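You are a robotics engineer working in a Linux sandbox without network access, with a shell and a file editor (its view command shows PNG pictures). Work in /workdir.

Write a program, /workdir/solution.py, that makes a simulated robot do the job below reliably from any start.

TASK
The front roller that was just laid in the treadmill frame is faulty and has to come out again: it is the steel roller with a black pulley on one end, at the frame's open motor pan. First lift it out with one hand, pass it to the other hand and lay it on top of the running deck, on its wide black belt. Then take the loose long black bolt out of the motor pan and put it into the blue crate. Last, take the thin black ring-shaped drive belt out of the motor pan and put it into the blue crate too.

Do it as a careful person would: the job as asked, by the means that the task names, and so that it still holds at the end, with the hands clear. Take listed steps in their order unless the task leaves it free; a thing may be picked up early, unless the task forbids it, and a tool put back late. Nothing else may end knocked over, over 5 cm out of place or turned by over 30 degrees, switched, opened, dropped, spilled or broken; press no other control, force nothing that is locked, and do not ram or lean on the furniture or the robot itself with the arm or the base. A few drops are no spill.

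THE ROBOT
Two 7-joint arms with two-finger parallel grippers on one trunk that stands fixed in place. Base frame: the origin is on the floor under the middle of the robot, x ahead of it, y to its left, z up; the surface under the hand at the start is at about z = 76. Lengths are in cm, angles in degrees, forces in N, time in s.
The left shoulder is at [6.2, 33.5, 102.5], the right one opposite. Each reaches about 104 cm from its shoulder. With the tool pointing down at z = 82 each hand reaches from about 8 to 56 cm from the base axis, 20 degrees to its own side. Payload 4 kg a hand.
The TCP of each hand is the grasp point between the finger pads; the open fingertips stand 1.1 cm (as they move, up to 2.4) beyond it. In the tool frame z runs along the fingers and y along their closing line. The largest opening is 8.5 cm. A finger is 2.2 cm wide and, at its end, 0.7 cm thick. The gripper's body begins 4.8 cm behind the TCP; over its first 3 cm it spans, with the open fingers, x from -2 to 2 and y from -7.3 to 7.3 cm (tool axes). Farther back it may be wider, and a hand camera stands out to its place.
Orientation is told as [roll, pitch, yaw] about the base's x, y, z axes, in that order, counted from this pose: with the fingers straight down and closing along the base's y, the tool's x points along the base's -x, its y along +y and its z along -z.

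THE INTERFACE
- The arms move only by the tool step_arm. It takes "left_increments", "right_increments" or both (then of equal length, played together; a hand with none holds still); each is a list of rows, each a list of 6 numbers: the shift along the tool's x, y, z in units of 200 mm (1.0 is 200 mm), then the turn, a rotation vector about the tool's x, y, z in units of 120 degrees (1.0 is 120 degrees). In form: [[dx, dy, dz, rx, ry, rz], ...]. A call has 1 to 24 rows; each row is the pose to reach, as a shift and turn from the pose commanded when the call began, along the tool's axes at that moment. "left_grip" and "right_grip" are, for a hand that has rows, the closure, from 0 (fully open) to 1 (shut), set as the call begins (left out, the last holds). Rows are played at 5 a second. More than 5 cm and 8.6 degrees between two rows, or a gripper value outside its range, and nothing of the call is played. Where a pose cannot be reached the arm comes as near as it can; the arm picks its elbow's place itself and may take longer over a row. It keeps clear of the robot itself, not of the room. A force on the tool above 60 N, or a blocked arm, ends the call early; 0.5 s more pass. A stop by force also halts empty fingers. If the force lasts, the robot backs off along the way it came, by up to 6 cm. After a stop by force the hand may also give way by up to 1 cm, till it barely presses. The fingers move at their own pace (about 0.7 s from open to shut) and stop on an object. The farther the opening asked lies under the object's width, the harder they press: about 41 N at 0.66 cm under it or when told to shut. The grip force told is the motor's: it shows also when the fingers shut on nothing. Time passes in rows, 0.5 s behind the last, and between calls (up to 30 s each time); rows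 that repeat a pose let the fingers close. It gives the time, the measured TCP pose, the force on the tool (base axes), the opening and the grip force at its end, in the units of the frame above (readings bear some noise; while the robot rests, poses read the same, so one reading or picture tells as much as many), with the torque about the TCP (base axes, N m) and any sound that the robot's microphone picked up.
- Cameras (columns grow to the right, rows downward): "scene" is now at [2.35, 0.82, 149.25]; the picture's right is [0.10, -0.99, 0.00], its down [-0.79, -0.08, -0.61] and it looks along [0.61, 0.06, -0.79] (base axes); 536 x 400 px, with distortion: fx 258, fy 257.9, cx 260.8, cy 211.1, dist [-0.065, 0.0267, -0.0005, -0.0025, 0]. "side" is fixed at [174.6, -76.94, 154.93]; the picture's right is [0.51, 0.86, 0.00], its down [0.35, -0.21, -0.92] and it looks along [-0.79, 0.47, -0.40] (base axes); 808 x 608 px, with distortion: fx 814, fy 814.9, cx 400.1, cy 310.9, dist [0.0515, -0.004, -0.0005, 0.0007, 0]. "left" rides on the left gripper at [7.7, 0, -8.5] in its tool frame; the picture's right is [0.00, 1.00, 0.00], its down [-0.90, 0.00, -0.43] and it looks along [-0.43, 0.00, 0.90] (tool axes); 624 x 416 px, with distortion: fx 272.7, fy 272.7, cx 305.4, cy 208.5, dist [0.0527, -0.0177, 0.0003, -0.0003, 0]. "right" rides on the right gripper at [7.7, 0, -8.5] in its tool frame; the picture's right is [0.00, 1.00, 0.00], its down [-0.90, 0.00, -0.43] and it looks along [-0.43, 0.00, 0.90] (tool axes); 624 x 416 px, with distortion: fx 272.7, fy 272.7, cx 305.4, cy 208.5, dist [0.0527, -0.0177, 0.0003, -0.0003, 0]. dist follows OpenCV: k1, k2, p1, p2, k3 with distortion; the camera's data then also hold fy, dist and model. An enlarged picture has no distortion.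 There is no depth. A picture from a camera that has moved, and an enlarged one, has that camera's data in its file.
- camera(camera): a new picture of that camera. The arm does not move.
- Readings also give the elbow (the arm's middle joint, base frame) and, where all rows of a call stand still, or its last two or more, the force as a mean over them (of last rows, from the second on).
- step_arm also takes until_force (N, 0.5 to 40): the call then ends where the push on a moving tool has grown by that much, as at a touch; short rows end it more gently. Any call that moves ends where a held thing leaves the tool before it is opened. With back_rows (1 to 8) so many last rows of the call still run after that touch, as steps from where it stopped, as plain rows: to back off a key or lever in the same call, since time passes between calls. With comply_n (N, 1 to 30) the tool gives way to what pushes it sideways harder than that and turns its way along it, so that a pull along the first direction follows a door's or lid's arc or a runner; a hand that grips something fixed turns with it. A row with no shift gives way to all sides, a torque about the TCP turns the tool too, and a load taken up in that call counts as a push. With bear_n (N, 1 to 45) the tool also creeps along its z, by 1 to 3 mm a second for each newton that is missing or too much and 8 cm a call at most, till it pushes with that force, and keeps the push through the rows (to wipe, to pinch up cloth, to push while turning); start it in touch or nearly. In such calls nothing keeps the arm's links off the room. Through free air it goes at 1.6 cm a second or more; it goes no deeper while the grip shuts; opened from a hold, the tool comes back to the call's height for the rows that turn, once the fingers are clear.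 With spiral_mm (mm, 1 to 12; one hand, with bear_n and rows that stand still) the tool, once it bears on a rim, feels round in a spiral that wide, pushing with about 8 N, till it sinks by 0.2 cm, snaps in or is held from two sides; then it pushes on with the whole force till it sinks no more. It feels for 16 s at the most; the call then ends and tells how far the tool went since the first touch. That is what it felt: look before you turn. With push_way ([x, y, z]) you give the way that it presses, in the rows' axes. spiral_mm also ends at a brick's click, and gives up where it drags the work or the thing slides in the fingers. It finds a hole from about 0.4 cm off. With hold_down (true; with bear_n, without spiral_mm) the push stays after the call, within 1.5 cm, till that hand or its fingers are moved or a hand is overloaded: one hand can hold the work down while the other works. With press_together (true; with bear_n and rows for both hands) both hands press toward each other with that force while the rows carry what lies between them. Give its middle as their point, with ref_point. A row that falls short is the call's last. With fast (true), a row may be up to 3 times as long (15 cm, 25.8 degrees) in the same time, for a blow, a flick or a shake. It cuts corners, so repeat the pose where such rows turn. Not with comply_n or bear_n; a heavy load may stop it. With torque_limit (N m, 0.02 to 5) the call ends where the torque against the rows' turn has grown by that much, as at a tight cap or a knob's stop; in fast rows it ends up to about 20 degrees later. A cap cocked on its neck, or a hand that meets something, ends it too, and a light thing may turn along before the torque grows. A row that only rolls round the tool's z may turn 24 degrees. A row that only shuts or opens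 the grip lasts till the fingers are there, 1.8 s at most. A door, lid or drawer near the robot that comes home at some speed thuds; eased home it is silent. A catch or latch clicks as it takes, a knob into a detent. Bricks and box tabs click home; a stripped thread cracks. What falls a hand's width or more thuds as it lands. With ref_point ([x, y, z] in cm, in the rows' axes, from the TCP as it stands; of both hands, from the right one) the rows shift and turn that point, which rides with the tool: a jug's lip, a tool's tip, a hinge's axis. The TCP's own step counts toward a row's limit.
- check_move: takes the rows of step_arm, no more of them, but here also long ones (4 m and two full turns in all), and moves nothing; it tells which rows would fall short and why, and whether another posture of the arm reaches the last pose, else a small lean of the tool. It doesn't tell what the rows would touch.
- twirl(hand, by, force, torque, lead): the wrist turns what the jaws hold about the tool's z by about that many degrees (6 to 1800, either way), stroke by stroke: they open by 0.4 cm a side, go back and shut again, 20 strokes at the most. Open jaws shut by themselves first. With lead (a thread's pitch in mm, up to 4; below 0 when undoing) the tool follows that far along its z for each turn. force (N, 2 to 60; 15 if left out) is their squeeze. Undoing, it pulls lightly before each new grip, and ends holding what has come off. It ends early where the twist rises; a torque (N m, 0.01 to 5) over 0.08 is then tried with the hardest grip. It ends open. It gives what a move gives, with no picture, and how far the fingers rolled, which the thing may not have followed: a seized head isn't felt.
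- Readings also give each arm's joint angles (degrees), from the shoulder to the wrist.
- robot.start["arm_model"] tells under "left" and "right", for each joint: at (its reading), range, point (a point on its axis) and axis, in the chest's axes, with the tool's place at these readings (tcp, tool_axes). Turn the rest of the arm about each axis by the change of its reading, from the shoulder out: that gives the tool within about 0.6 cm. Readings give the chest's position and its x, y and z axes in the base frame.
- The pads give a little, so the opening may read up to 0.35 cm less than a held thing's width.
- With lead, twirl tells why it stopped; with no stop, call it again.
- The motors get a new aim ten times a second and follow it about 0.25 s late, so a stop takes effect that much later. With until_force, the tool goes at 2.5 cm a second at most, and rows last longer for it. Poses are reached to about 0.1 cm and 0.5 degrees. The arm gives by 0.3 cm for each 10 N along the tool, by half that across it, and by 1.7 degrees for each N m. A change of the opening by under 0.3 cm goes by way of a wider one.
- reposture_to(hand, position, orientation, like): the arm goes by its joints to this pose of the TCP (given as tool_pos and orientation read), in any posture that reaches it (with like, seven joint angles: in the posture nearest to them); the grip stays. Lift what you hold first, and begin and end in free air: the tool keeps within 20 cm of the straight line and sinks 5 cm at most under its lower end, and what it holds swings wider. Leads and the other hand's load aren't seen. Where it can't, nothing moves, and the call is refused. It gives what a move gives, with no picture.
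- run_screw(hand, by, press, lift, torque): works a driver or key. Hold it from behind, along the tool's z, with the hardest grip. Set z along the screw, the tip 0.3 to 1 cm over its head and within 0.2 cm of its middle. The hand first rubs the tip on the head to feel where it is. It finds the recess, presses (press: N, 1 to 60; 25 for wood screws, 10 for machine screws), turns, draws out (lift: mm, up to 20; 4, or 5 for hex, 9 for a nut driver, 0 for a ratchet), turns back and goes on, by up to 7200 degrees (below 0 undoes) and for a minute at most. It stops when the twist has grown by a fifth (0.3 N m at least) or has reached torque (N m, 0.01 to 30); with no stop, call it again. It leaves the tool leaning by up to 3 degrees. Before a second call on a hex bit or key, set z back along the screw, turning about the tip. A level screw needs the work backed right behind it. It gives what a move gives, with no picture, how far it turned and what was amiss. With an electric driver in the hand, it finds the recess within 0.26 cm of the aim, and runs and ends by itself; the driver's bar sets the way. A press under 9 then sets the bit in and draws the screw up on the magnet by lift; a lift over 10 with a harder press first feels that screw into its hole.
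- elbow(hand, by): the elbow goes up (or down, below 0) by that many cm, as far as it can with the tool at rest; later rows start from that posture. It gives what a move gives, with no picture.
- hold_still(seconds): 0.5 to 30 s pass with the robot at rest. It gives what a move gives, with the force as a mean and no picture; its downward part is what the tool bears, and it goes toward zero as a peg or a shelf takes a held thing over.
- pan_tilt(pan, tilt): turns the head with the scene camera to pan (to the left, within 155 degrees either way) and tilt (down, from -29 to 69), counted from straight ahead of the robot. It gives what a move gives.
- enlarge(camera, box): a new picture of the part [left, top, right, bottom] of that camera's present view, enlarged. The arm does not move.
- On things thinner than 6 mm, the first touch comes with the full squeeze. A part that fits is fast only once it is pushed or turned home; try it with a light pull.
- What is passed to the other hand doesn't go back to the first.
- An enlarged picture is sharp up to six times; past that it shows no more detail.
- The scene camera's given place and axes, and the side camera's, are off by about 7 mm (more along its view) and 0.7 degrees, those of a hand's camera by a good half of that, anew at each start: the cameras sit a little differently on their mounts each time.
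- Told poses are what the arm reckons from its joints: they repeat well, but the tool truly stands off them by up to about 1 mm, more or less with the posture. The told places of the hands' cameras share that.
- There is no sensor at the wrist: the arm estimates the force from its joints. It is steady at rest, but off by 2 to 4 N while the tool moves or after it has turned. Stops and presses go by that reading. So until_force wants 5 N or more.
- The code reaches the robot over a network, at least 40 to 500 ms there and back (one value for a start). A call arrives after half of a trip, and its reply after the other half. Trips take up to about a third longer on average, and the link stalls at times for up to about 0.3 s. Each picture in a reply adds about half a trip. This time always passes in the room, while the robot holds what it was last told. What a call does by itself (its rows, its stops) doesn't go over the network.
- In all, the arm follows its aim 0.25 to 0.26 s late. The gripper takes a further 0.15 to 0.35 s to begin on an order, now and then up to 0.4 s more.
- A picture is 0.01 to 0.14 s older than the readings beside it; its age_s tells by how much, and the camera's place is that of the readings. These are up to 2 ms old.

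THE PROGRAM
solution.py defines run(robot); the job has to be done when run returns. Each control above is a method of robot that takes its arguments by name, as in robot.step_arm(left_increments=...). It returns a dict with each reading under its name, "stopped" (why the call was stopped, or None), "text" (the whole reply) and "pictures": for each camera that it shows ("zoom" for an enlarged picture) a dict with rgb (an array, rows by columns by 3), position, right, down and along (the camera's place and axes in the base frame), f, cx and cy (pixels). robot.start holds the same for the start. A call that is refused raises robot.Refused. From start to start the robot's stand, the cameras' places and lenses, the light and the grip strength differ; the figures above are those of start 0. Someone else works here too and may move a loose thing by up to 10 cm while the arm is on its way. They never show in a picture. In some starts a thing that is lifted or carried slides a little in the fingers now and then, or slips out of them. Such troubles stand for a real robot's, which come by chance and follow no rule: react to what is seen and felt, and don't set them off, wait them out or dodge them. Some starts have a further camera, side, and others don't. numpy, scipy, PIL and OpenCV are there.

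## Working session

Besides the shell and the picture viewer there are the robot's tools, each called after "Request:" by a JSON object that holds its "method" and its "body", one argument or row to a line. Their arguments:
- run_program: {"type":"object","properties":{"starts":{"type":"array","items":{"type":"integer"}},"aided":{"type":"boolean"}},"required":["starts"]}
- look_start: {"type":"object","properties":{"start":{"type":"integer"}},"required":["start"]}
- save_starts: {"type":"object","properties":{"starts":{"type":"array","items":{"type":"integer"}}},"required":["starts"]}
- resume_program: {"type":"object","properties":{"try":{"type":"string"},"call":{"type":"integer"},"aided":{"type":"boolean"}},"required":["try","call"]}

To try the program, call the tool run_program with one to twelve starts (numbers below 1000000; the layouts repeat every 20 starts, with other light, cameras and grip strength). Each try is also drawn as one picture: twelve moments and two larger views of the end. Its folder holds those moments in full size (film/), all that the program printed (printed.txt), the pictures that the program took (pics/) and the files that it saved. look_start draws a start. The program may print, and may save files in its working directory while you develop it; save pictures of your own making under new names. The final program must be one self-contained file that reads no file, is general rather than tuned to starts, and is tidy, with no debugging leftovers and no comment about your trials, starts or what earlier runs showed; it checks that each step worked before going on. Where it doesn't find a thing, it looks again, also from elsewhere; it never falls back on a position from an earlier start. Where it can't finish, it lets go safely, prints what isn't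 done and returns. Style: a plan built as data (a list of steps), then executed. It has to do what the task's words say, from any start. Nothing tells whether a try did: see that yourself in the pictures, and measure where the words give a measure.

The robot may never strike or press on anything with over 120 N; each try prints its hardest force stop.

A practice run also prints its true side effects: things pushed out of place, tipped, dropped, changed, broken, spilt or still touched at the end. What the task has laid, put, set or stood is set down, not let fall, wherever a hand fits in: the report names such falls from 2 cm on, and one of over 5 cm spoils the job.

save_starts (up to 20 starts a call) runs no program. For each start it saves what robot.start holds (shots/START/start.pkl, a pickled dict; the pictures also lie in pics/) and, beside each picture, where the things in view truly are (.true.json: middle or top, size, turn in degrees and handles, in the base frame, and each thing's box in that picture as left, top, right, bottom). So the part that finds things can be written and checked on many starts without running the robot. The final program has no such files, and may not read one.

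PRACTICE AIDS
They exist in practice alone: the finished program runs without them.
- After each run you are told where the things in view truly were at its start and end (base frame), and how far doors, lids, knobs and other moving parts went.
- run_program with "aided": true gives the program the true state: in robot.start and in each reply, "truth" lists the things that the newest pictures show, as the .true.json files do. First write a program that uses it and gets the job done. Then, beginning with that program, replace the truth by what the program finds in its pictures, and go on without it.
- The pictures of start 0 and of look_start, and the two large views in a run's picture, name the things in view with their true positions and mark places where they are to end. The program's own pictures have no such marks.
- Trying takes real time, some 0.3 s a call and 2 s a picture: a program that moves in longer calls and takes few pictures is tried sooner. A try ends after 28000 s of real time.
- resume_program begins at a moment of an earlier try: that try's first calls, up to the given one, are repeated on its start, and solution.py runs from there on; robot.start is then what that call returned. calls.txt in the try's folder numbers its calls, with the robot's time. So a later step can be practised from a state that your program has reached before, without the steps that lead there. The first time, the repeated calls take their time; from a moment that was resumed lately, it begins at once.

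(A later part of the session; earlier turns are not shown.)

Request:
{"method": "run_program", "body": {
  "starts": [5,7,8,9,11,12,14,15],
  "aided": true
}}

```text
start 5: the program ran to its end; ended at 109 s after 54 calls; force stops 0; side effects: none; picture: runs/012_start5/film.png
truly, at the start (base frame, cm): front roller middle [58.4, -27.7, 90.9], turned -92.0 degrees; running deck middle [68.3, 30.0, 91.2], turned -85.0 degrees; roller bolt middle [48.5, -35.1, 87.3], turned 0.0 degrees; blue parts crate middle [49.8, -52.2, 80.9], turned -90.0 degrees; drive belt middle [58.3, -36.0, 88.5], turned -90.0 degrees; treadmill base frame middle [57.2, 18.5, 87.9], turned -90.0 degrees; red mains switch middle [50.9, -44.9, 88.7], turned to -12.0 degrees (shut -12.0, open 12.0); motor pan screw middle [40.6, -29.8, 88.0], turned -90.0 degrees; loose motor cable middle [47.7, -24.4, 87.7]; treadmill plug middle [44.0, -2.1, 79.4], turned -145.0 degrees; motor pan screw middle [40.4, -24.5, 88.0], turned -90.0 degrees; black hex key middle [48.2, -1.2, 76.2], turned 28.0 degrees; black hex key middle [48.3, 7.6, 76.2], turned -96.0 degrees; black hex key middle [44.7, 4.9, 76.2], turned -112.0 degrees; near transport wheel middle [33.3, -25.5, 85.3], turned to 0.0 degrees (shut 0.0, open 360.0); black hex key middle [49.3, 10.6, 76.2], turned 82.0 degrees
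truly, at the end (base frame, cm): front roller middle [66.3, 11.5, 95.2], turned 3.0 degrees; running deck middle [68.3, 30.0, 91.2], turned -85.0 degrees; roller bolt middle [48.5, -35.1, 87.3], turned 0.0 degrees; blue parts crate middle [49.8, -52.2, 80.9], turned -90.0 degrees; drive belt middle [58.4, -36.2, 88.5], turned -89.0 degrees; treadmill base frame middle [57.2, 18.5, 87.9], turned -90.0 degrees; running belt middle [65.0, 30.1, 91.1], its own corners [[44.1, 78.4, 91.6], [56.0, -20.3, 89.5], [87.9, -17.9, 89.4], [76.1, 82.5, 91.8]], 100% lying open; black hex key middle [49.3, 10.6, 76.2], turned 82.0 degrees; black hex key middle [48.3, 7.6, 76.2], turned -96.0 degrees; black hex key middle [48.2, -1.2, 76.2], turned 28.0 degrees; treadmill plug middle [44.0, -2.1, 79.4], turned -145.0 degrees; black hex key middle [39.2, 7.7, 76.2], turned 90.0 degrees; black hex key middle [41.2, 17.9, 76.2], turned 164.0 degrees; loose motor cable middle [47.7, -24.4, 87.7]; black hex key middle [39.8, 24.1, 76.2], turned 83.0 degrees
truly, parts that move: red mains switch turns from -12 (shut) to 12 (open) degrees: -12 at the start, -12 to -12 on the way, -12 at the end; near transport wheel turns from 0 (shut) to 360 (open) degrees: 0 at the start, 0 to 0 on the way, -0 at the end; far transport wheel turns from 0 (shut) to 360 (open) degrees: 0 at the start, 0 to 0 on the way, -0 at the end; green cordless driver bit turns from 0 (shut) to 360 (open) degrees: -0 at the start, -0 to -0 on the way, -0 at the end; blue cordless driver bit turns from 0 (shut) to 360 (open) degrees: -0 at the start, -0 to -0 on the way, -0 at the end
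Could not pass the roller to the left hand: the right hand fell short of its aim: stopped in row 5 (right hand): the arm was blocked; the commanded pose is now the measured one
Could not pass the roller to the left hand: the right hand fell short of its aim: not reached
Could not pass the roller to the left hand: the right hand fell short of its aim: stopped in row 2 (right hand): the arm was blocked; the commanded pose is now the measured one
Could not pass the roller to the left hand: the right hand fell short of its aim: not reached
Could not pass the roller to the left hand: the right hand fell short of its aim: stopped in row 2 (right hand): the arm was blocked; the commanded pose is now the measured one
Could not pass the roller to the left hand: the right hand fell short of its aim: stopped in row 2 (right hand): the arm was blocked; the commanded pose is now the measured one
Not done: lift the roller out with the right hand; pass the roller to the left hand; take the right hand off the roller; have the roller in the left hand; lay the roller on the running belt; see the roller on the running belt; find the crate for the bolt; take the bolt out of the motor pan; set the bolt down in the crate; see the bolt in the crate; find the crate for the drive belt; take the drive belt out of the motor pan; set the drive belt down in the crate; see the drive belt in the crate; take the hands clear.
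t 108.5 pics 11 cpu 7

start 7: the program ran to its end; ended at 306 s after 120 calls; force stops 0; side effects: none; picture: runs/012_start7/film.png
truly, at the start (base frame, cm): front roller middle [63.4, -27.7, 90.9], turned -92.0 degrees; running deck middle [73.3, 30.0, 91.2], turned -85.0 degrees; roller bolt middle [53.5, -35.1, 87.3], turned 0.0 degrees; blue parts crate middle [54.8, -52.2, 80.9], turned -90.0 degrees; drive belt middle [63.3, -36.0, 88.5], turned -90.0 degrees; treadmill base frame middle [62.2, 18.5, 87.9], turned -90.0 degrees; red mains switch middle [55.9, -44.9, 88.7], turned to -12.0 degrees (shut -12.0, open 12.0); motor pan screw middle [45.6, -29.8, 88.0], turned -90.0 degrees; motor pan screw middle [45.4, -24.5, 88.0], turned -90.0 degrees; treadmill plug middle [49.0, -2.1, 79.4], turned -145.0 degrees; near transport wheel middle [38.3, -25.5, 85.3], turned to 0.0 degrees (shut 0.0, open 360.0); loose motor cable middle [52.7, -24.4, 87.7]; black hex key middle [53.3, 7.6, 76.2], turned -96.0 degrees; black hex key middle [49.7, 4.9, 76.2], turned -112.0 degrees; black hex key middle [53.2, -1.2, 76.2], turned 28.0 degrees; black hex key middle [54.3, 10.6, 76.2], turned 82.0 degrees
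truly, at the end (base frame, cm): front roller middle [71.8, 22.8, 95.2], turned 3.0 degrees; running deck middle [73.3, 30.0, 91.2], turned -85.0 degrees; roller bolt middle [47.8, -55.8, 76.9], turned 56.0 degrees; blue parts crate middle [54.8, -52.2, 80.9], turned -90.0 degrees; drive belt middle [58.8, -58.1, 76.8], turned -72.0 degrees; motor pan screw middle [45.6, -29.8, 88.0], turned -90.0 degrees; loose motor cable middle [52.7, -24.4, 87.7]; motor pan screw middle [45.4, -24.5, 88.0], turned -90.0 degrees; running belt middle [70.0, 30.1, 91.1], its own corners [[49.1, 78.4, 91.6], [61.1, -20.3, 89.4], [92.9, -17.9, 89.3], [81.1, 82.5, 91.8]], 100% lying open; red mains switch middle [55.9, -44.9, 88.7], turned to -12.0 degrees (shut -12.0, open 12.0); treadmill base frame middle [62.2, 18.5, 87.9], turned -90.0 degrees; near transport wheel middle [38.3, -25.5, 85.3], turned to -0.0 degrees (shut 0.0, open 360.0)
truly, parts that move: red mains switch turns from -12 (shut) to 12 (open) degrees: -12 at the start, -12 to -12 on the way, -12 at the end; near transport wheel turns from 0 (shut) to 360 (open) degrees: 0 at the start, 0 to 0 on the way, -0 at the end; far transport wheel turns from 0 (shut) to 360 (open) degrees: 0 at the start, 0 to 0 on the way, -0 at the end; green cordless driver bit turns from 0 (shut) to 360 (open) degrees: -0 at the start, -0 to -0 on the way, -0 at the end; blue cordless driver bit turns from 0 (shut) to 360 (open) degrees: -0 at the start, -0 to -0 on the way, -0 at the end
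Done: the roller lies on the running belt; the bolt and the drive belt are in the crate.
t 305.5 pics 38 cpu 34

start 8: the program ran to its end; ended at 91 s after 48 calls; force stops 0; side effects: none; picture: runs/012_start8/film.png
truly, at the start (base frame, cm): front roller middle [58.4, -27.7, 90.9], turned -92.0 degrees; running deck middle [68.3, 30.0, 91.2], turned -85.0 degrees; roller bolt middle [48.5, -35.0, 87.3], turned 0.0 degrees; blue parts crate middle [49.8, -52.2, 80.9], turned -90.0 degrees; drive belt middle [58.3, -36.0, 88.5], turned -90.0 degrees; red mains switch middle [50.9, -44.8, 88.7], turned to -12.0 degrees (shut -12.0, open 12.0); motor pan screw middle [40.6, -29.8, 88.0], turned -90.0 degrees; treadmill base frame middle [57.2, 18.5, 87.9], turned -90.0 degrees; motor pan screw middle [40.4, -24.5, 88.0], turned -90.0 degrees; loose motor cable middle [47.7, -24.3, 87.7]; near transport wheel middle [33.3, -25.5, 85.3], turned to 0.0 degrees (shut 0.0, open 360.0); treadmill plug middle [44.0, -2.1, 79.4], turned -145.0 degrees; black hex key middle [44.7, 5.0, 76.2], turned -112.0 degrees; blue cordless driver middle [23.9, -4.7, 83.0], turned -87.0 degrees; black hex key middle [48.3, 7.6, 76.2], turned -96.0 degrees; running belt middle [65.0, 30.1, 91.1], its own corners [[44.1, 78.4, 91.6], [56.1, -20.3, 89.2], [87.9, -17.9, 89.2], [76.0, 82.5, 91.8]], 100% lying open
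truly, at the end (base frame, cm): front roller middle [65.8, 13.5, 95.2], turned 4.0 degrees; running deck middle [68.3, 30.0, 91.2], turned -85.0 degrees; roller bolt middle [48.5, -35.0, 87.3], turned 0.0 degrees; blue parts crate middle [49.8, -52.2, 80.9], turned -90.0 degrees; drive belt middle [58.4, -36.2, 88.5], turned -90.0 degrees; treadmill base frame middle [57.2, 18.5, 87.9], turned -90.0 degrees; running belt middle [65.0, 30.1, 91.1], its own corners [[44.1, 78.4, 91.6], [56.1, -20.3, 89.4], [87.9, -17.9, 89.3], [76.0, 82.5, 91.8]], 100% lying open; black hex key middle [49.3, 10.6, 76.2], turned 82.0 degrees; black hex key middle [48.3, 7.6, 76.2], turned -96.0 degrees; black hex key middle [48.2, -1.1, 76.2], turned 28.0 degrees; treadmill plug middle [44.0, -2.1, 79.4], turned -145.0 degrees; black hex key middle [41.2, 17.9, 76.2], turned 164.0 degrees; black hex key middle [39.2, 7.7, 76.2], turned 90.0 degrees; motor pan screw middle [74.6, -24.5, 88.0], turned -90.0 degrees; black hex key middle [39.8, 24.1, 76.2], turned 83.0 degrees; black hex key middle [37.6, 15.0, 76.2], turned -103.0 degrees
truly, parts that move: red mains switch turns from -12 (shut) to 12 (open) degrees: -12 at the start, -12 to -12 on the way, -12 at the end; near transport wheel turns from 0 (shut) to 360 (open) degrees: 0 at the start, 0 to 0 on the way, -0 at the end; far transport wheel turns from 0 (shut) to 360 (open) degrees: 0 at the start, 0 to 0 on the way, -0 at the end; green cordless driver bit turns from 0 (shut) to 360 (open) degrees: -0 at the start, -0 to -0 on the way, -0 at the end
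Could not pass the roller to the left hand: the right hand fell short of its aim: not reached
Could not pass the roller to the left hand: the right hand fell short of its aim: stopped in row 2 (right hand): the arm was blocked; the commanded pose is now the measured one
Could not pass the roller to the left hand: the right hand fell short of its aim: not reached
Could not pass the roller to the left hand: the right hand fell short of its aim: stopped in row 2 (right hand): the arm was blocked; the commanded pose is now the measured one
Could not pass the roller to the left hand: the right hand fell short of its aim: not reached
Could not pass the roller to the left hand: the right hand fell short of its aim: stopped in row 2 (right hand): the arm was blocked; the commanded pose is now the measured one
Not done: lift the roller out with the right hand; pass the roller to the left hand; take the right hand off the roller; have the roller in the left hand; lay the roller on the running belt; see the roller on the running belt; find the crate for the bolt; take the bolt out of the motor pan; set the bolt down in the crate; see the bolt in the crate; find the crate for the drive belt; take the drive belt out of the motor pan; set the drive belt down in the crate; see the drive belt in the crate; take the hands clear.
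t 91.4 pics 9 cpu 5

start 9: the program ran to its end; ended at 136 s after 62 calls; force stops 0; side effects: none; picture: runs/012_start9/film.png
truly, at the start (base frame, cm): front roller middle [63.4, -27.7, 90.9], turned -92.0 degrees; running deck middle [73.3, 30.0, 91.2], turned -85.0 degrees; roller bolt middle [53.5, -35.0, 87.3], turned 0.0 degrees; blue parts crate middle [54.8, -52.2, 80.9], turned -90.0 degrees; drive belt middle [63.3, -36.0, 88.5], turned -90.0 degrees; treadmill base frame middle [62.2, 18.5, 87.9], turned -90.0 degrees; treadmill plug middle [49.0, -2.1, 79.4], turned -145.0 degrees; motor pan screw middle [45.6, -29.8, 88.0], turned -90.0 degrees; black hex key middle [53.2, -1.1, 76.2], turned 28.0 degrees; black hex key middle [53.3, 7.6, 76.2], turned -96.0 degrees; black hex key middle [49.7, 5.0, 76.2], turned -112.0 degrees; red mains switch middle [55.9, -44.8, 88.7], turned to -12.0 degrees (shut -12.0, open 12.0); loose motor cable middle [52.7, -24.3, 87.7]; black hex key middle [54.3, 10.6, 76.2], turned 82.0 degrees; black hex key middle [50.2, 12.1, 76.2], turned 81.0 degrees; black hex key middle [44.2, 7.7, 76.2], turned 90.0 degrees
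truly, at the end (base frame, cm): front roller middle [66.9, 8.6, 95.2], turned 4.0 degrees; running deck middle [73.3, 30.0, 91.2], turned -85.0 degrees; roller bolt middle [53.5, -35.0, 87.3], turned 0.0 degrees; blue parts crate middle [54.8, -52.2, 80.9], turned -90.0 degrees; drive belt middle [63.3, -36.2, 88.5], turned -90.0 degrees; treadmill base frame middle [62.2, 18.5, 87.9], turned -90.0 degrees; running belt middle [70.0, 30.2, 91.1], its own corners [[49.1, 78.4, 91.6], [61.1, -20.3, 89.7], [92.9, -17.8, 89.6], [81.0, 82.5, 91.8]], 100% lying open; black hex key middle [54.3, 10.6, 76.2], turned 82.0 degrees; black hex key middle [53.3, 7.6, 76.2], turned -96.0 degrees; treadmill plug middle [49.0, -2.1, 79.4], turned -145.0 degrees; black hex key middle [53.2, -1.1, 76.2], turned 28.0 degrees; motor pan screw middle [79.6, -24.5, 88.0], turned -90.0 degrees; black hex key middle [44.2, 7.7, 76.2], turned 90.0 degrees; black hex key middle [44.8, 24.1, 76.2], turned 83.0 degrees; loose motor cable middle [52.7, -24.3, 87.7]; black hex key middle [42.6, 15.0, 76.2], turned -103.0 degrees
truly, parts that move: red mains switch turns from -12 (shut) to 12 (open) degrees: -12 at the start, -12 to -12 on the way, -12 at the end; near transport wheel turns from 0 (shut) to 360 (open) degrees: 0 at the start, 0 to 0 on the way, 0 at the end; far transport wheel turns from 0 (shut) to 360 (open) degrees: 0 at the start, 0 to 0 on the way, 0 at the end; green cordless driver bit turns from 0 (shut) to 360 (open) degrees: -0 at the start, -0 to -0 on the way, -0 at the end
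Could not pass the roller to the left hand: the left fingers hold nothing, their gap is 0.0 cm
Could not pass the roller to the left hand: the right hand fell short of its aim: stopped in row 2 (right hand): the arm was blocked; the commanded pose is now the measured one
Could not pass the roller to the left hand: the right hand fell short of its aim: stopped in row 2 (right hand): the arm was blocked; the commanded pose is now the measured one
Could not pass the roller to the left hand: the right hand fell short of its aim: not reached
Could not pass the roller to the left hand: the right hand fell short of its aim: stopped in row 2 (right hand): the arm was blocked; the commanded pose is now the measured one
Could not pass the roller to the left hand: the right hand fell short of its aim: not reached
Not done: lift the roller out with the right hand; pass the roller to the left hand; take the right hand off the roller; have the roller in the left hand; lay the roller on the running belt; see the roller on the running belt; find the crate for the bolt; take the bolt out of the motor pan; set the bolt down in the crate; see the bolt in the crate; find the crate for the drive belt; take the drive belt out of the motor pan; set the drive belt down in the crate; see the drive belt in the crate; take the hands clear.
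t 135.8 pics 11 cpu 6

start 11: the program ran to its end; ended at 251 s after 121 calls; force stops 0; side effects: none; picture: runs/012_start11/film.png
truly, at the start (base frame, cm): front roller middle [63.4, -27.7, 90.9], turned -92.0 degrees; running deck middle [73.3, 30.0, 91.2], turned -85.0 degrees; roller bolt middle [53.5, -35.1, 87.3], turned 0.0 degrees; blue parts crate middle [54.8, -52.2, 80.9], turned -90.0 degrees; drive belt middle [63.3, -36.0, 88.5], turned -90.0 degrees; red mains switch middle [55.9, -44.9, 88.7], turned to -12.0 degrees (shut -12.0, open 12.0); motor pan screw middle [45.6, -29.8, 88.0], turned -90.0 degrees; treadmill base frame middle [62.2, 18.5, 87.9], turned -90.0 degrees; motor pan screw middle [45.4, -24.5, 88.0], turned -90.0 degrees; near transport wheel middle [38.3, -25.5, 85.3], turned to 0.0 degrees (shut 0.0, open 360.0); loose motor cable middle [52.7, -24.4, 87.7]; treadmill plug middle [49.0, -2.1, 79.4], turned -145.0 degrees; blue cordless driver direction switch middle [31.0, -4.9, 82.6], slid to 0.4 (shut -0.4, open 0.4); blue cordless driver middle [28.9, -4.7, 83.0], turned -87.0 degrees; square screw tub middle [31.1, 9.9, 82.0], turned -90.0 degrees; blue cordless driver trigger middle [29.5, -6.5, 82.8], slid to -0.0 (shut 0.0, open 0.7)
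truly, at the end (base frame, cm): front roller middle [73.3, 17.8, 95.3], turned 4.0 degrees; running deck middle [73.3, 30.0, 91.2], turned -85.0 degrees; roller bolt middle [48.2, -55.5, 76.9], turned -91.0 degrees; blue parts crate middle [54.8, -52.2, 80.9], turned -90.0 degrees; drive belt middle [61.6, -58.5, 76.8], turned -72.0 degrees; motor pan screw middle [45.6, -29.8, 88.0], turned -90.0 degrees; loose motor cable middle [52.7, -24.4, 87.7]; motor pan screw middle [45.4, -24.5, 88.0], turned -90.0 degrees; running belt middle [70.0, 30.2, 91.1], its own corners [[49.1, 78.4, 91.6], [61.1, -20.3, 89.6], [92.9, -17.9, 89.6], [81.1, 82.5, 91.8]], 100% lying open; red mains switch middle [55.9, -44.9, 88.7], turned to -12.0 degrees (shut -12.0, open 12.0); treadmill base frame middle [62.2, 18.5, 87.9], turned -90.0 degrees; near transport wheel middle [38.3, -25.5, 85.3], turned to -0.0 degrees (shut 0.0, open 360.0)
truly, parts that move: red mains switch turns from -12 (shut) to 12 (open) degrees: -12 at the start, -12 to -12 on the way, -12 at the end; near transport wheel turns from 0 (shut) to 360 (open) degrees: 0 at the start, 0 to 0 on the way, -0 at the end; blue cordless driver direction switch slides from -4 (shut) to 4 (open) mm: 4 at the start, 4 to 4 on the way, 4 at the end; blue cordless driver trigger slides from 0 (shut) to 7 (open) mm: -0 at the start, -0 to -0 on the way, -0 at the end; far transport wheel turns from 0 (shut) to 360 (open) degrees: 0 at the start, 0 to 0 on the way, -0 at the end; green cordless driver bit turns from 0 (shut) to 360 (open) degrees: -0 at the start, -0 to -0 on the way, -0 at the end; blue cordless driver bit turns from 0 (shut) to 360 (open) degrees: -0 at the start, -0 to -0 on the way, -0 at the end
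Done: the roller lies on the running belt; the bolt and the drive belt are in the crate.
t 250.7 pics 38 cpu 34

start 12: the program ran to its end; ended at 102 s after 53 calls; force stops 0; side effects: none; picture: runs/012_start12/film.png
truly, at the start (base frame, cm): front roller middle [58.4, -27.7, 90.9], turned -92.0 degrees; running deck middle [68.3, 30.0, 91.2], turned -85.0 degrees; roller bolt middle [48.5, -35.0, 87.3], turned 0.0 degrees; blue parts crate middle [49.8, -52.2, 80.9], turned -90.0 degrees; drive belt middle [58.3, -36.0, 88.5], turned -90.0 degrees; motor pan screw middle [40.6, -29.8, 88.0], turned -90.0 degrees; motor pan screw middle [40.4, -24.5, 88.0], turned -90.0 degrees; red mains switch middle [50.9, -44.8, 88.7], turned to -12.0 degrees (shut -12.0, open 12.0); loose motor cable middle [47.7, -24.3, 87.7]; near transport wheel middle [33.3, -25.5, 85.3], turned to 0.0 degrees (shut 0.0, open 360.0); treadmill base frame middle [57.2, 18.5, 87.9], turned -90.0 degrees; mains cord middle [28.5, -27.3, 80.5]; treadmill plug middle [44.0, -2.1, 79.4], turned -145.0 degrees; blue cordless driver direction switch middle [26.0, -4.9, 82.6], slid to 0.4 (shut -0.4, open 0.4); blue cordless driver middle [23.9, -4.7, 83.0], turned -87.0 degrees; black hex key middle [44.7, 5.0, 76.2], turned -112.0 degrees
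truly, at the end (base frame, cm): front roller middle [67.0, 12.3, 95.2], turned 2.0 degrees; running deck middle [68.3, 30.0, 91.2], turned -85.0 degrees; roller bolt middle [48.5, -35.0, 87.3], turned 0.0 degrees; blue parts crate middle [49.8, -52.2, 80.9], turned -90.0 degrees; drive belt middle [58.3, -36.1, 88.5], turned -90.0 degrees; treadmill base frame middle [57.2, 18.5, 87.9], turned -90.0 degrees; running belt middle [65.0, 30.1, 91.1], its own corners [[44.1, 78.4, 91.6], [56.0, -20.3, 89.6], [87.9, -17.9, 89.4], [76.0, 82.5, 91.8]], 100% lying open; black hex key middle [49.3, 10.6, 76.2], turned 82.0 degrees; black hex key middle [48.3, 7.6, 76.2], turned -96.0 degrees; black hex key middle [45.2, 12.1, 76.2], turned 81.0 degrees; black hex key middle [48.2, -1.1, 76.2], turned 28.0 degrees; treadmill plug middle [44.0, -2.1, 79.4], turned -145.0 degrees; black hex key middle [39.2, 7.7, 76.2], turned 90.0 degrees; black hex key middle [41.2, 17.9, 76.2], turned 164.0 degrees; black hex key middle [39.8, 24.1, 76.2], turned 83.0 degrees
truly, parts that move: red mains switch turns from -12 (shut) to 12 (open) degrees: -12 at the start, -12 to -12 on the way, -12 at the end; near transport wheel turns from 0 (shut) to 360 (open) degrees: 0 at the start, 0 to 0 on the way, -0 at the end; blue cordless driver direction switch slides from -4 (shut) to 4 (open) mm: 4 at the start, 4 to 4 on the way, 4 at the end; blue cordless driver bit turns from 0 (shut) to 360 (open) degrees: -0 at the start, -0 to -0 on the way, -0 at the end; far transport wheel turns from 0 (shut) to 360 (open) degrees: 0 at the start, 0 to 0 on the way, -0 at the end
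Could not pass the roller to the left hand: the right hand fell short of its aim: stopped in row 4 (right hand): the arm was blocked; the commanded pose is now the measured one
Could not pass the roller to the left hand: the right hand fell short of its aim: not reached
Could not pass the roller to the left hand: the right hand fell short of its aim: stopped in row 2 (right hand): the arm was blocked; the commanded pose is now the measured one
Could not pass the roller to the left hand: the right hand fell short of its aim: not reached
Could not pass the roller to the left hand: the right hand fell short of its aim: stopped in row 2 (right hand): the arm was blocked; the commanded pose is now the measured one
Could not pass the roller to the left hand: the right hand fell short of its aim: not reached
Not done: lift the roller out with the right hand; pass the roller to the left hand; take the right hand off the roller; have the roller in the left hand; lay the roller on the running belt; see the roller on the running belt; find the crate for the bolt; take the bolt out of the motor pan; set the bolt down in the crate; see the bolt in the crate; find the crate for the drive belt; take the drive belt out of the motor pan; set the drive belt down in the crate; see the drive belt in the crate; take the hands clear.
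t 101.5 pics 11 cpu 6

start 14: the program ran to its end; ended at 97 s after 49 calls; force stops 0; side effects: none; picture: runs/012_start14/film.png
truly, at the start (base frame, cm): front roller middle [58.4, -27.7, 90.9], turned -92.0 degrees; running deck middle [68.3, 30.0, 91.2], turned -85.0 degrees; roller bolt middle [48.5, -35.0, 87.3], turned 0.0 degrees; blue parts crate middle [49.8, -52.2, 80.9], turned -90.0 degrees; drive belt middle [58.3, -36.0, 88.5], turned -90.0 degrees; motor pan screw middle [40.6, -29.8, 88.0], turned -90.0 degrees; motor pan screw middle [40.4, -24.5, 88.0], turned -90.0 degrees; red mains switch middle [50.9, -44.8, 88.7], turned to -12.0 degrees (shut -12.0, open 12.0); blue cordless driver direction switch middle [26.0, -4.9, 82.6], slid to 0.4 (shut -0.4, open 0.4); blue cordless driver middle [23.9, -4.7, 83.0], turned -87.0 degrees; blue cordless driver trigger middle [24.5, -6.5, 82.8], slid to -0.0 (shut 0.0, open 0.7); loose motor cable middle [47.7, -24.3, 87.7]; blue cordless driver bit middle [29.4, -11.3, 80.8], turned to -0.0 degrees (shut 0.0, open 360.0); treadmill plug middle [44.0, -2.1, 79.4], turned -145.0 degrees; battery pack middle [16.8, -4.1, 85.8], turned -87.0 degrees; near transport wheel middle [33.3, -25.5, 85.3], turned to 0.0 degrees (shut 0.0, open 360.0)
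truly, at the end (base frame, cm): front roller middle [66.6, 13.0, 95.2], turned 3.0 degrees; running deck middle [68.3, 30.0, 91.2], turned -85.0 degrees; roller bolt middle [48.5, -35.0, 87.3], turned 0.0 degrees; blue parts crate middle [49.8, -52.2, 80.9], turned -90.0 degrees; drive belt middle [58.3, -36.1, 88.5], turned -90.0 degrees; treadmill base frame middle [57.2, 18.5, 87.9], turned -90.0 degrees; running belt middle [65.0, 30.1, 91.1], its own corners [[44.1, 78.4, 91.6], [56.1, -20.3, 89.5], [87.9, -17.9, 89.4], [76.0, 82.5, 91.8]], 100% lying open; black hex key middle [49.3, 10.6, 76.2], turned 82.0 degrees; black hex key middle [48.3, 7.6, 76.2], turned -96.0 degrees; black hex key middle [48.2, -1.1, 76.2], turned 28.0 degrees; black hex key middle [48.4, 24.6, 76.2], turned 103.0 degrees; treadmill plug middle [44.0, -2.1, 79.4], turned -145.0 degrees; motor pan screw middle [74.6, -24.5, 88.0], turned -90.0 degrees; black hex key middle [41.2, 17.9, 76.2], turned 164.0 degrees; black hex key middle [39.2, 7.7, 76.2], turned 90.0 degrees; black hex key middle [39.8, 24.1, 76.2], turned 83.0 degrees
truly, parts that move: red mains switch turns from -12 (shut) to 12 (open) degrees: -12 at the start, -12 to -12 on the way, -12 at the end; blue cordless driver direction switch slides from -4 (shut) to 4 (open) mm: 4 at the start, 4 to 4 on the way, 4 at the end; blue cordless driver trigger slides from 0 (shut) to 7 (open) mm: -0 at the start, -0 to -0 on the way, -0 at the end; blue cordless driver bit turns from 0 (shut) to 360 (open) degrees: -0 at the start, -0 to -0 on the way, -0 at the end; near transport wheel turns from 0 (shut) to 360 (open) degrees: 0 at the start, 0 to 0 on the way, 0 at the end; far transport wheel turns from 0 (shut) to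 360 (open) degrees: 0 at the start, 0 to 0 on the way, 0 at the end; green cordless driver bit turns from 0 (shut) to 360 (open) degrees: -0 at the start, -0 to -0 on the way, -0 at the end
Could not pass the roller to the left hand: the right hand fell short of its aim: not reached
Could not pass the roller to the left hand: the right hand fell short of its aim: stopped in row 2 (right hand): the arm was blocked; the commanded pose is now the measured one
Could not pass the roller to the left hand: the right hand fell short of its aim: not reached
Could not pass the roller to the left hand: the right hand fell short of its aim: stopped in row 2 (right hand): the arm was blocked; the commanded pose is now the measured one
Could not pass the roller to the left hand: the right hand fell short of its aim: not reached
Could not pass the roller to the left hand: the right hand fell short of its aim: stopped in row 2 (right hand): the arm was blocked; the commanded pose is now the measured one
Not done: lift the roller out with the right hand; pass the roller to the left hand; take the right hand off the roller; have the roller in the left hand; lay the roller on the running belt; see the roller on the running belt; find the crate for the bolt; take the bolt out of the motor pan; set the bolt down in the crate; see the bolt in the crate; find the crate for the drive belt; take the drive belt out of the motor pan; set the drive belt down in the crate; see the drive belt in the crate; take the hands clear.
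t 96.8 pics 9 cpu 6

start 15: the program ran to its end; ended at 351 s after 156 calls; force stops 0; side effects: roller bolt was dropped, not set down; roller bolt was let fall 11 cm into its place; picture: runs/012_start15/film.png
truly, at the start (base frame, cm): front roller middle [63.4, -27.7, 90.9], turned -92.0 degrees; running deck middle [73.3, 30.0, 91.2], turned -85.0 degrees; roller bolt middle [53.5, -35.1, 87.3], turned 0.0 degrees; blue parts crate middle [54.8, -52.2, 80.9], turned -90.0 degrees; drive belt middle [63.3, -36.0, 88.5], turned -90.0 degrees; motor pan screw middle [45.6, -29.8, 88.0], turned -90.0 degrees; motor pan screw middle [45.4, -24.5, 88.0], turned -90.0 degrees; red mains switch middle [55.9, -44.9, 88.7], turned to -12.0 degrees (shut -12.0, open 12.0); near transport wheel middle [38.3, -25.5, 85.3], turned to 0.0 degrees (shut 0.0, open 360.0); treadmill base frame middle [62.2, 18.5, 87.9], turned -90.0 degrees; loose motor cable middle [52.7, -24.4, 87.7]; blue cordless driver direction switch middle [31.0, -4.9, 82.6], slid to 0.4 (shut -0.4, open 0.4); blue cordless driver middle [28.9, -4.7, 83.0], turned -87.0 degrees; treadmill plug middle [49.0, -2.1, 79.4], turned -145.0 degrees; blue cordless driver trigger middle [29.5, -6.5, 82.8], slid to -0.0 (shut 0.0, open 0.7); mains cord middle [33.5, -27.3, 80.5]
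truly, at the end (base frame, cm): front roller middle [72.5, 22.5, 95.2], turned 4.0 degrees; running deck middle [73.3, 30.0, 91.2], turned -85.0 degrees; roller bolt middle [41.3, -52.3, 76.9], turned 94.0 degrees; blue parts crate middle [54.8, -52.2, 80.9], turned -90.0 degrees; drive belt middle [52.3, -55.1, 76.8], turned 11.0 degrees; motor pan screw middle [45.6, -29.8, 88.0], turned -90.0 degrees; loose motor cable middle [52.7, -24.4, 87.7]; running belt middle [70.0, 30.2, 91.1], its own corners [[49.1, 78.4, 91.6], [61.1, -20.4, 89.7], [92.9, -17.9, 89.6], [81.1, 82.5, 91.8]], 100% lying open; motor pan screw middle [45.4, -24.5, 88.0], turned -90.0 degrees; red mains switch middle [55.9, -44.9, 88.7], turned to -12.0 degrees (shut -12.0, open 12.0); treadmill base frame middle [62.2, 18.5, 87.9], turned -90.0 degrees; near transport wheel middle [38.3, -25.5, 85.3], turned to -0.0 degrees (shut 0.0, open 360.0)
truly, parts that move: red mains switch turns from -12 (shut) to 12 (open) degrees: -12 at the start, -12 to -12 on the way, -12 at the end; near transport wheel turns from 0 (shut) to 360 (open) degrees: 0 at the start, 0 to 0 on the way, -0 at the end; blue cordless driver direction switch slides from -4 (shut) to 4 (open) mm: 4 at the start, 4 to 4 on the way, 4 at the end; blue cordless driver trigger slides from 0 (shut) to 7 (open) mm: -0 at the start, -0 to -0 on the way, -0 at the end; far transport wheel turns from 0 (shut) to 360 (open) degrees: 0 at the start, 0 to 0 on the way, -0 at the end; green cordless driver bit turns from 0 (shut) to 360 (open) degrees: -0 at the start, -0 to -0 on the way, -0 at the end; blue cordless driver bit turns from 0 (shut) to 360 (open) degrees: -0 at the start, -0 to -0 on the way, -0 at the end; green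 cordless driver direction switch slides from -4 (shut) to 4 (open) mm: 4 at the start, 4 to 4 on the way, 4 at the end
Could not set the bolt down in the crate: the way down into the crate with the bolt was cut short
Done: the roller lies on the running belt; the bolt and the drive belt are in the crate.
t 350.6 pics 55 cpu 51
```

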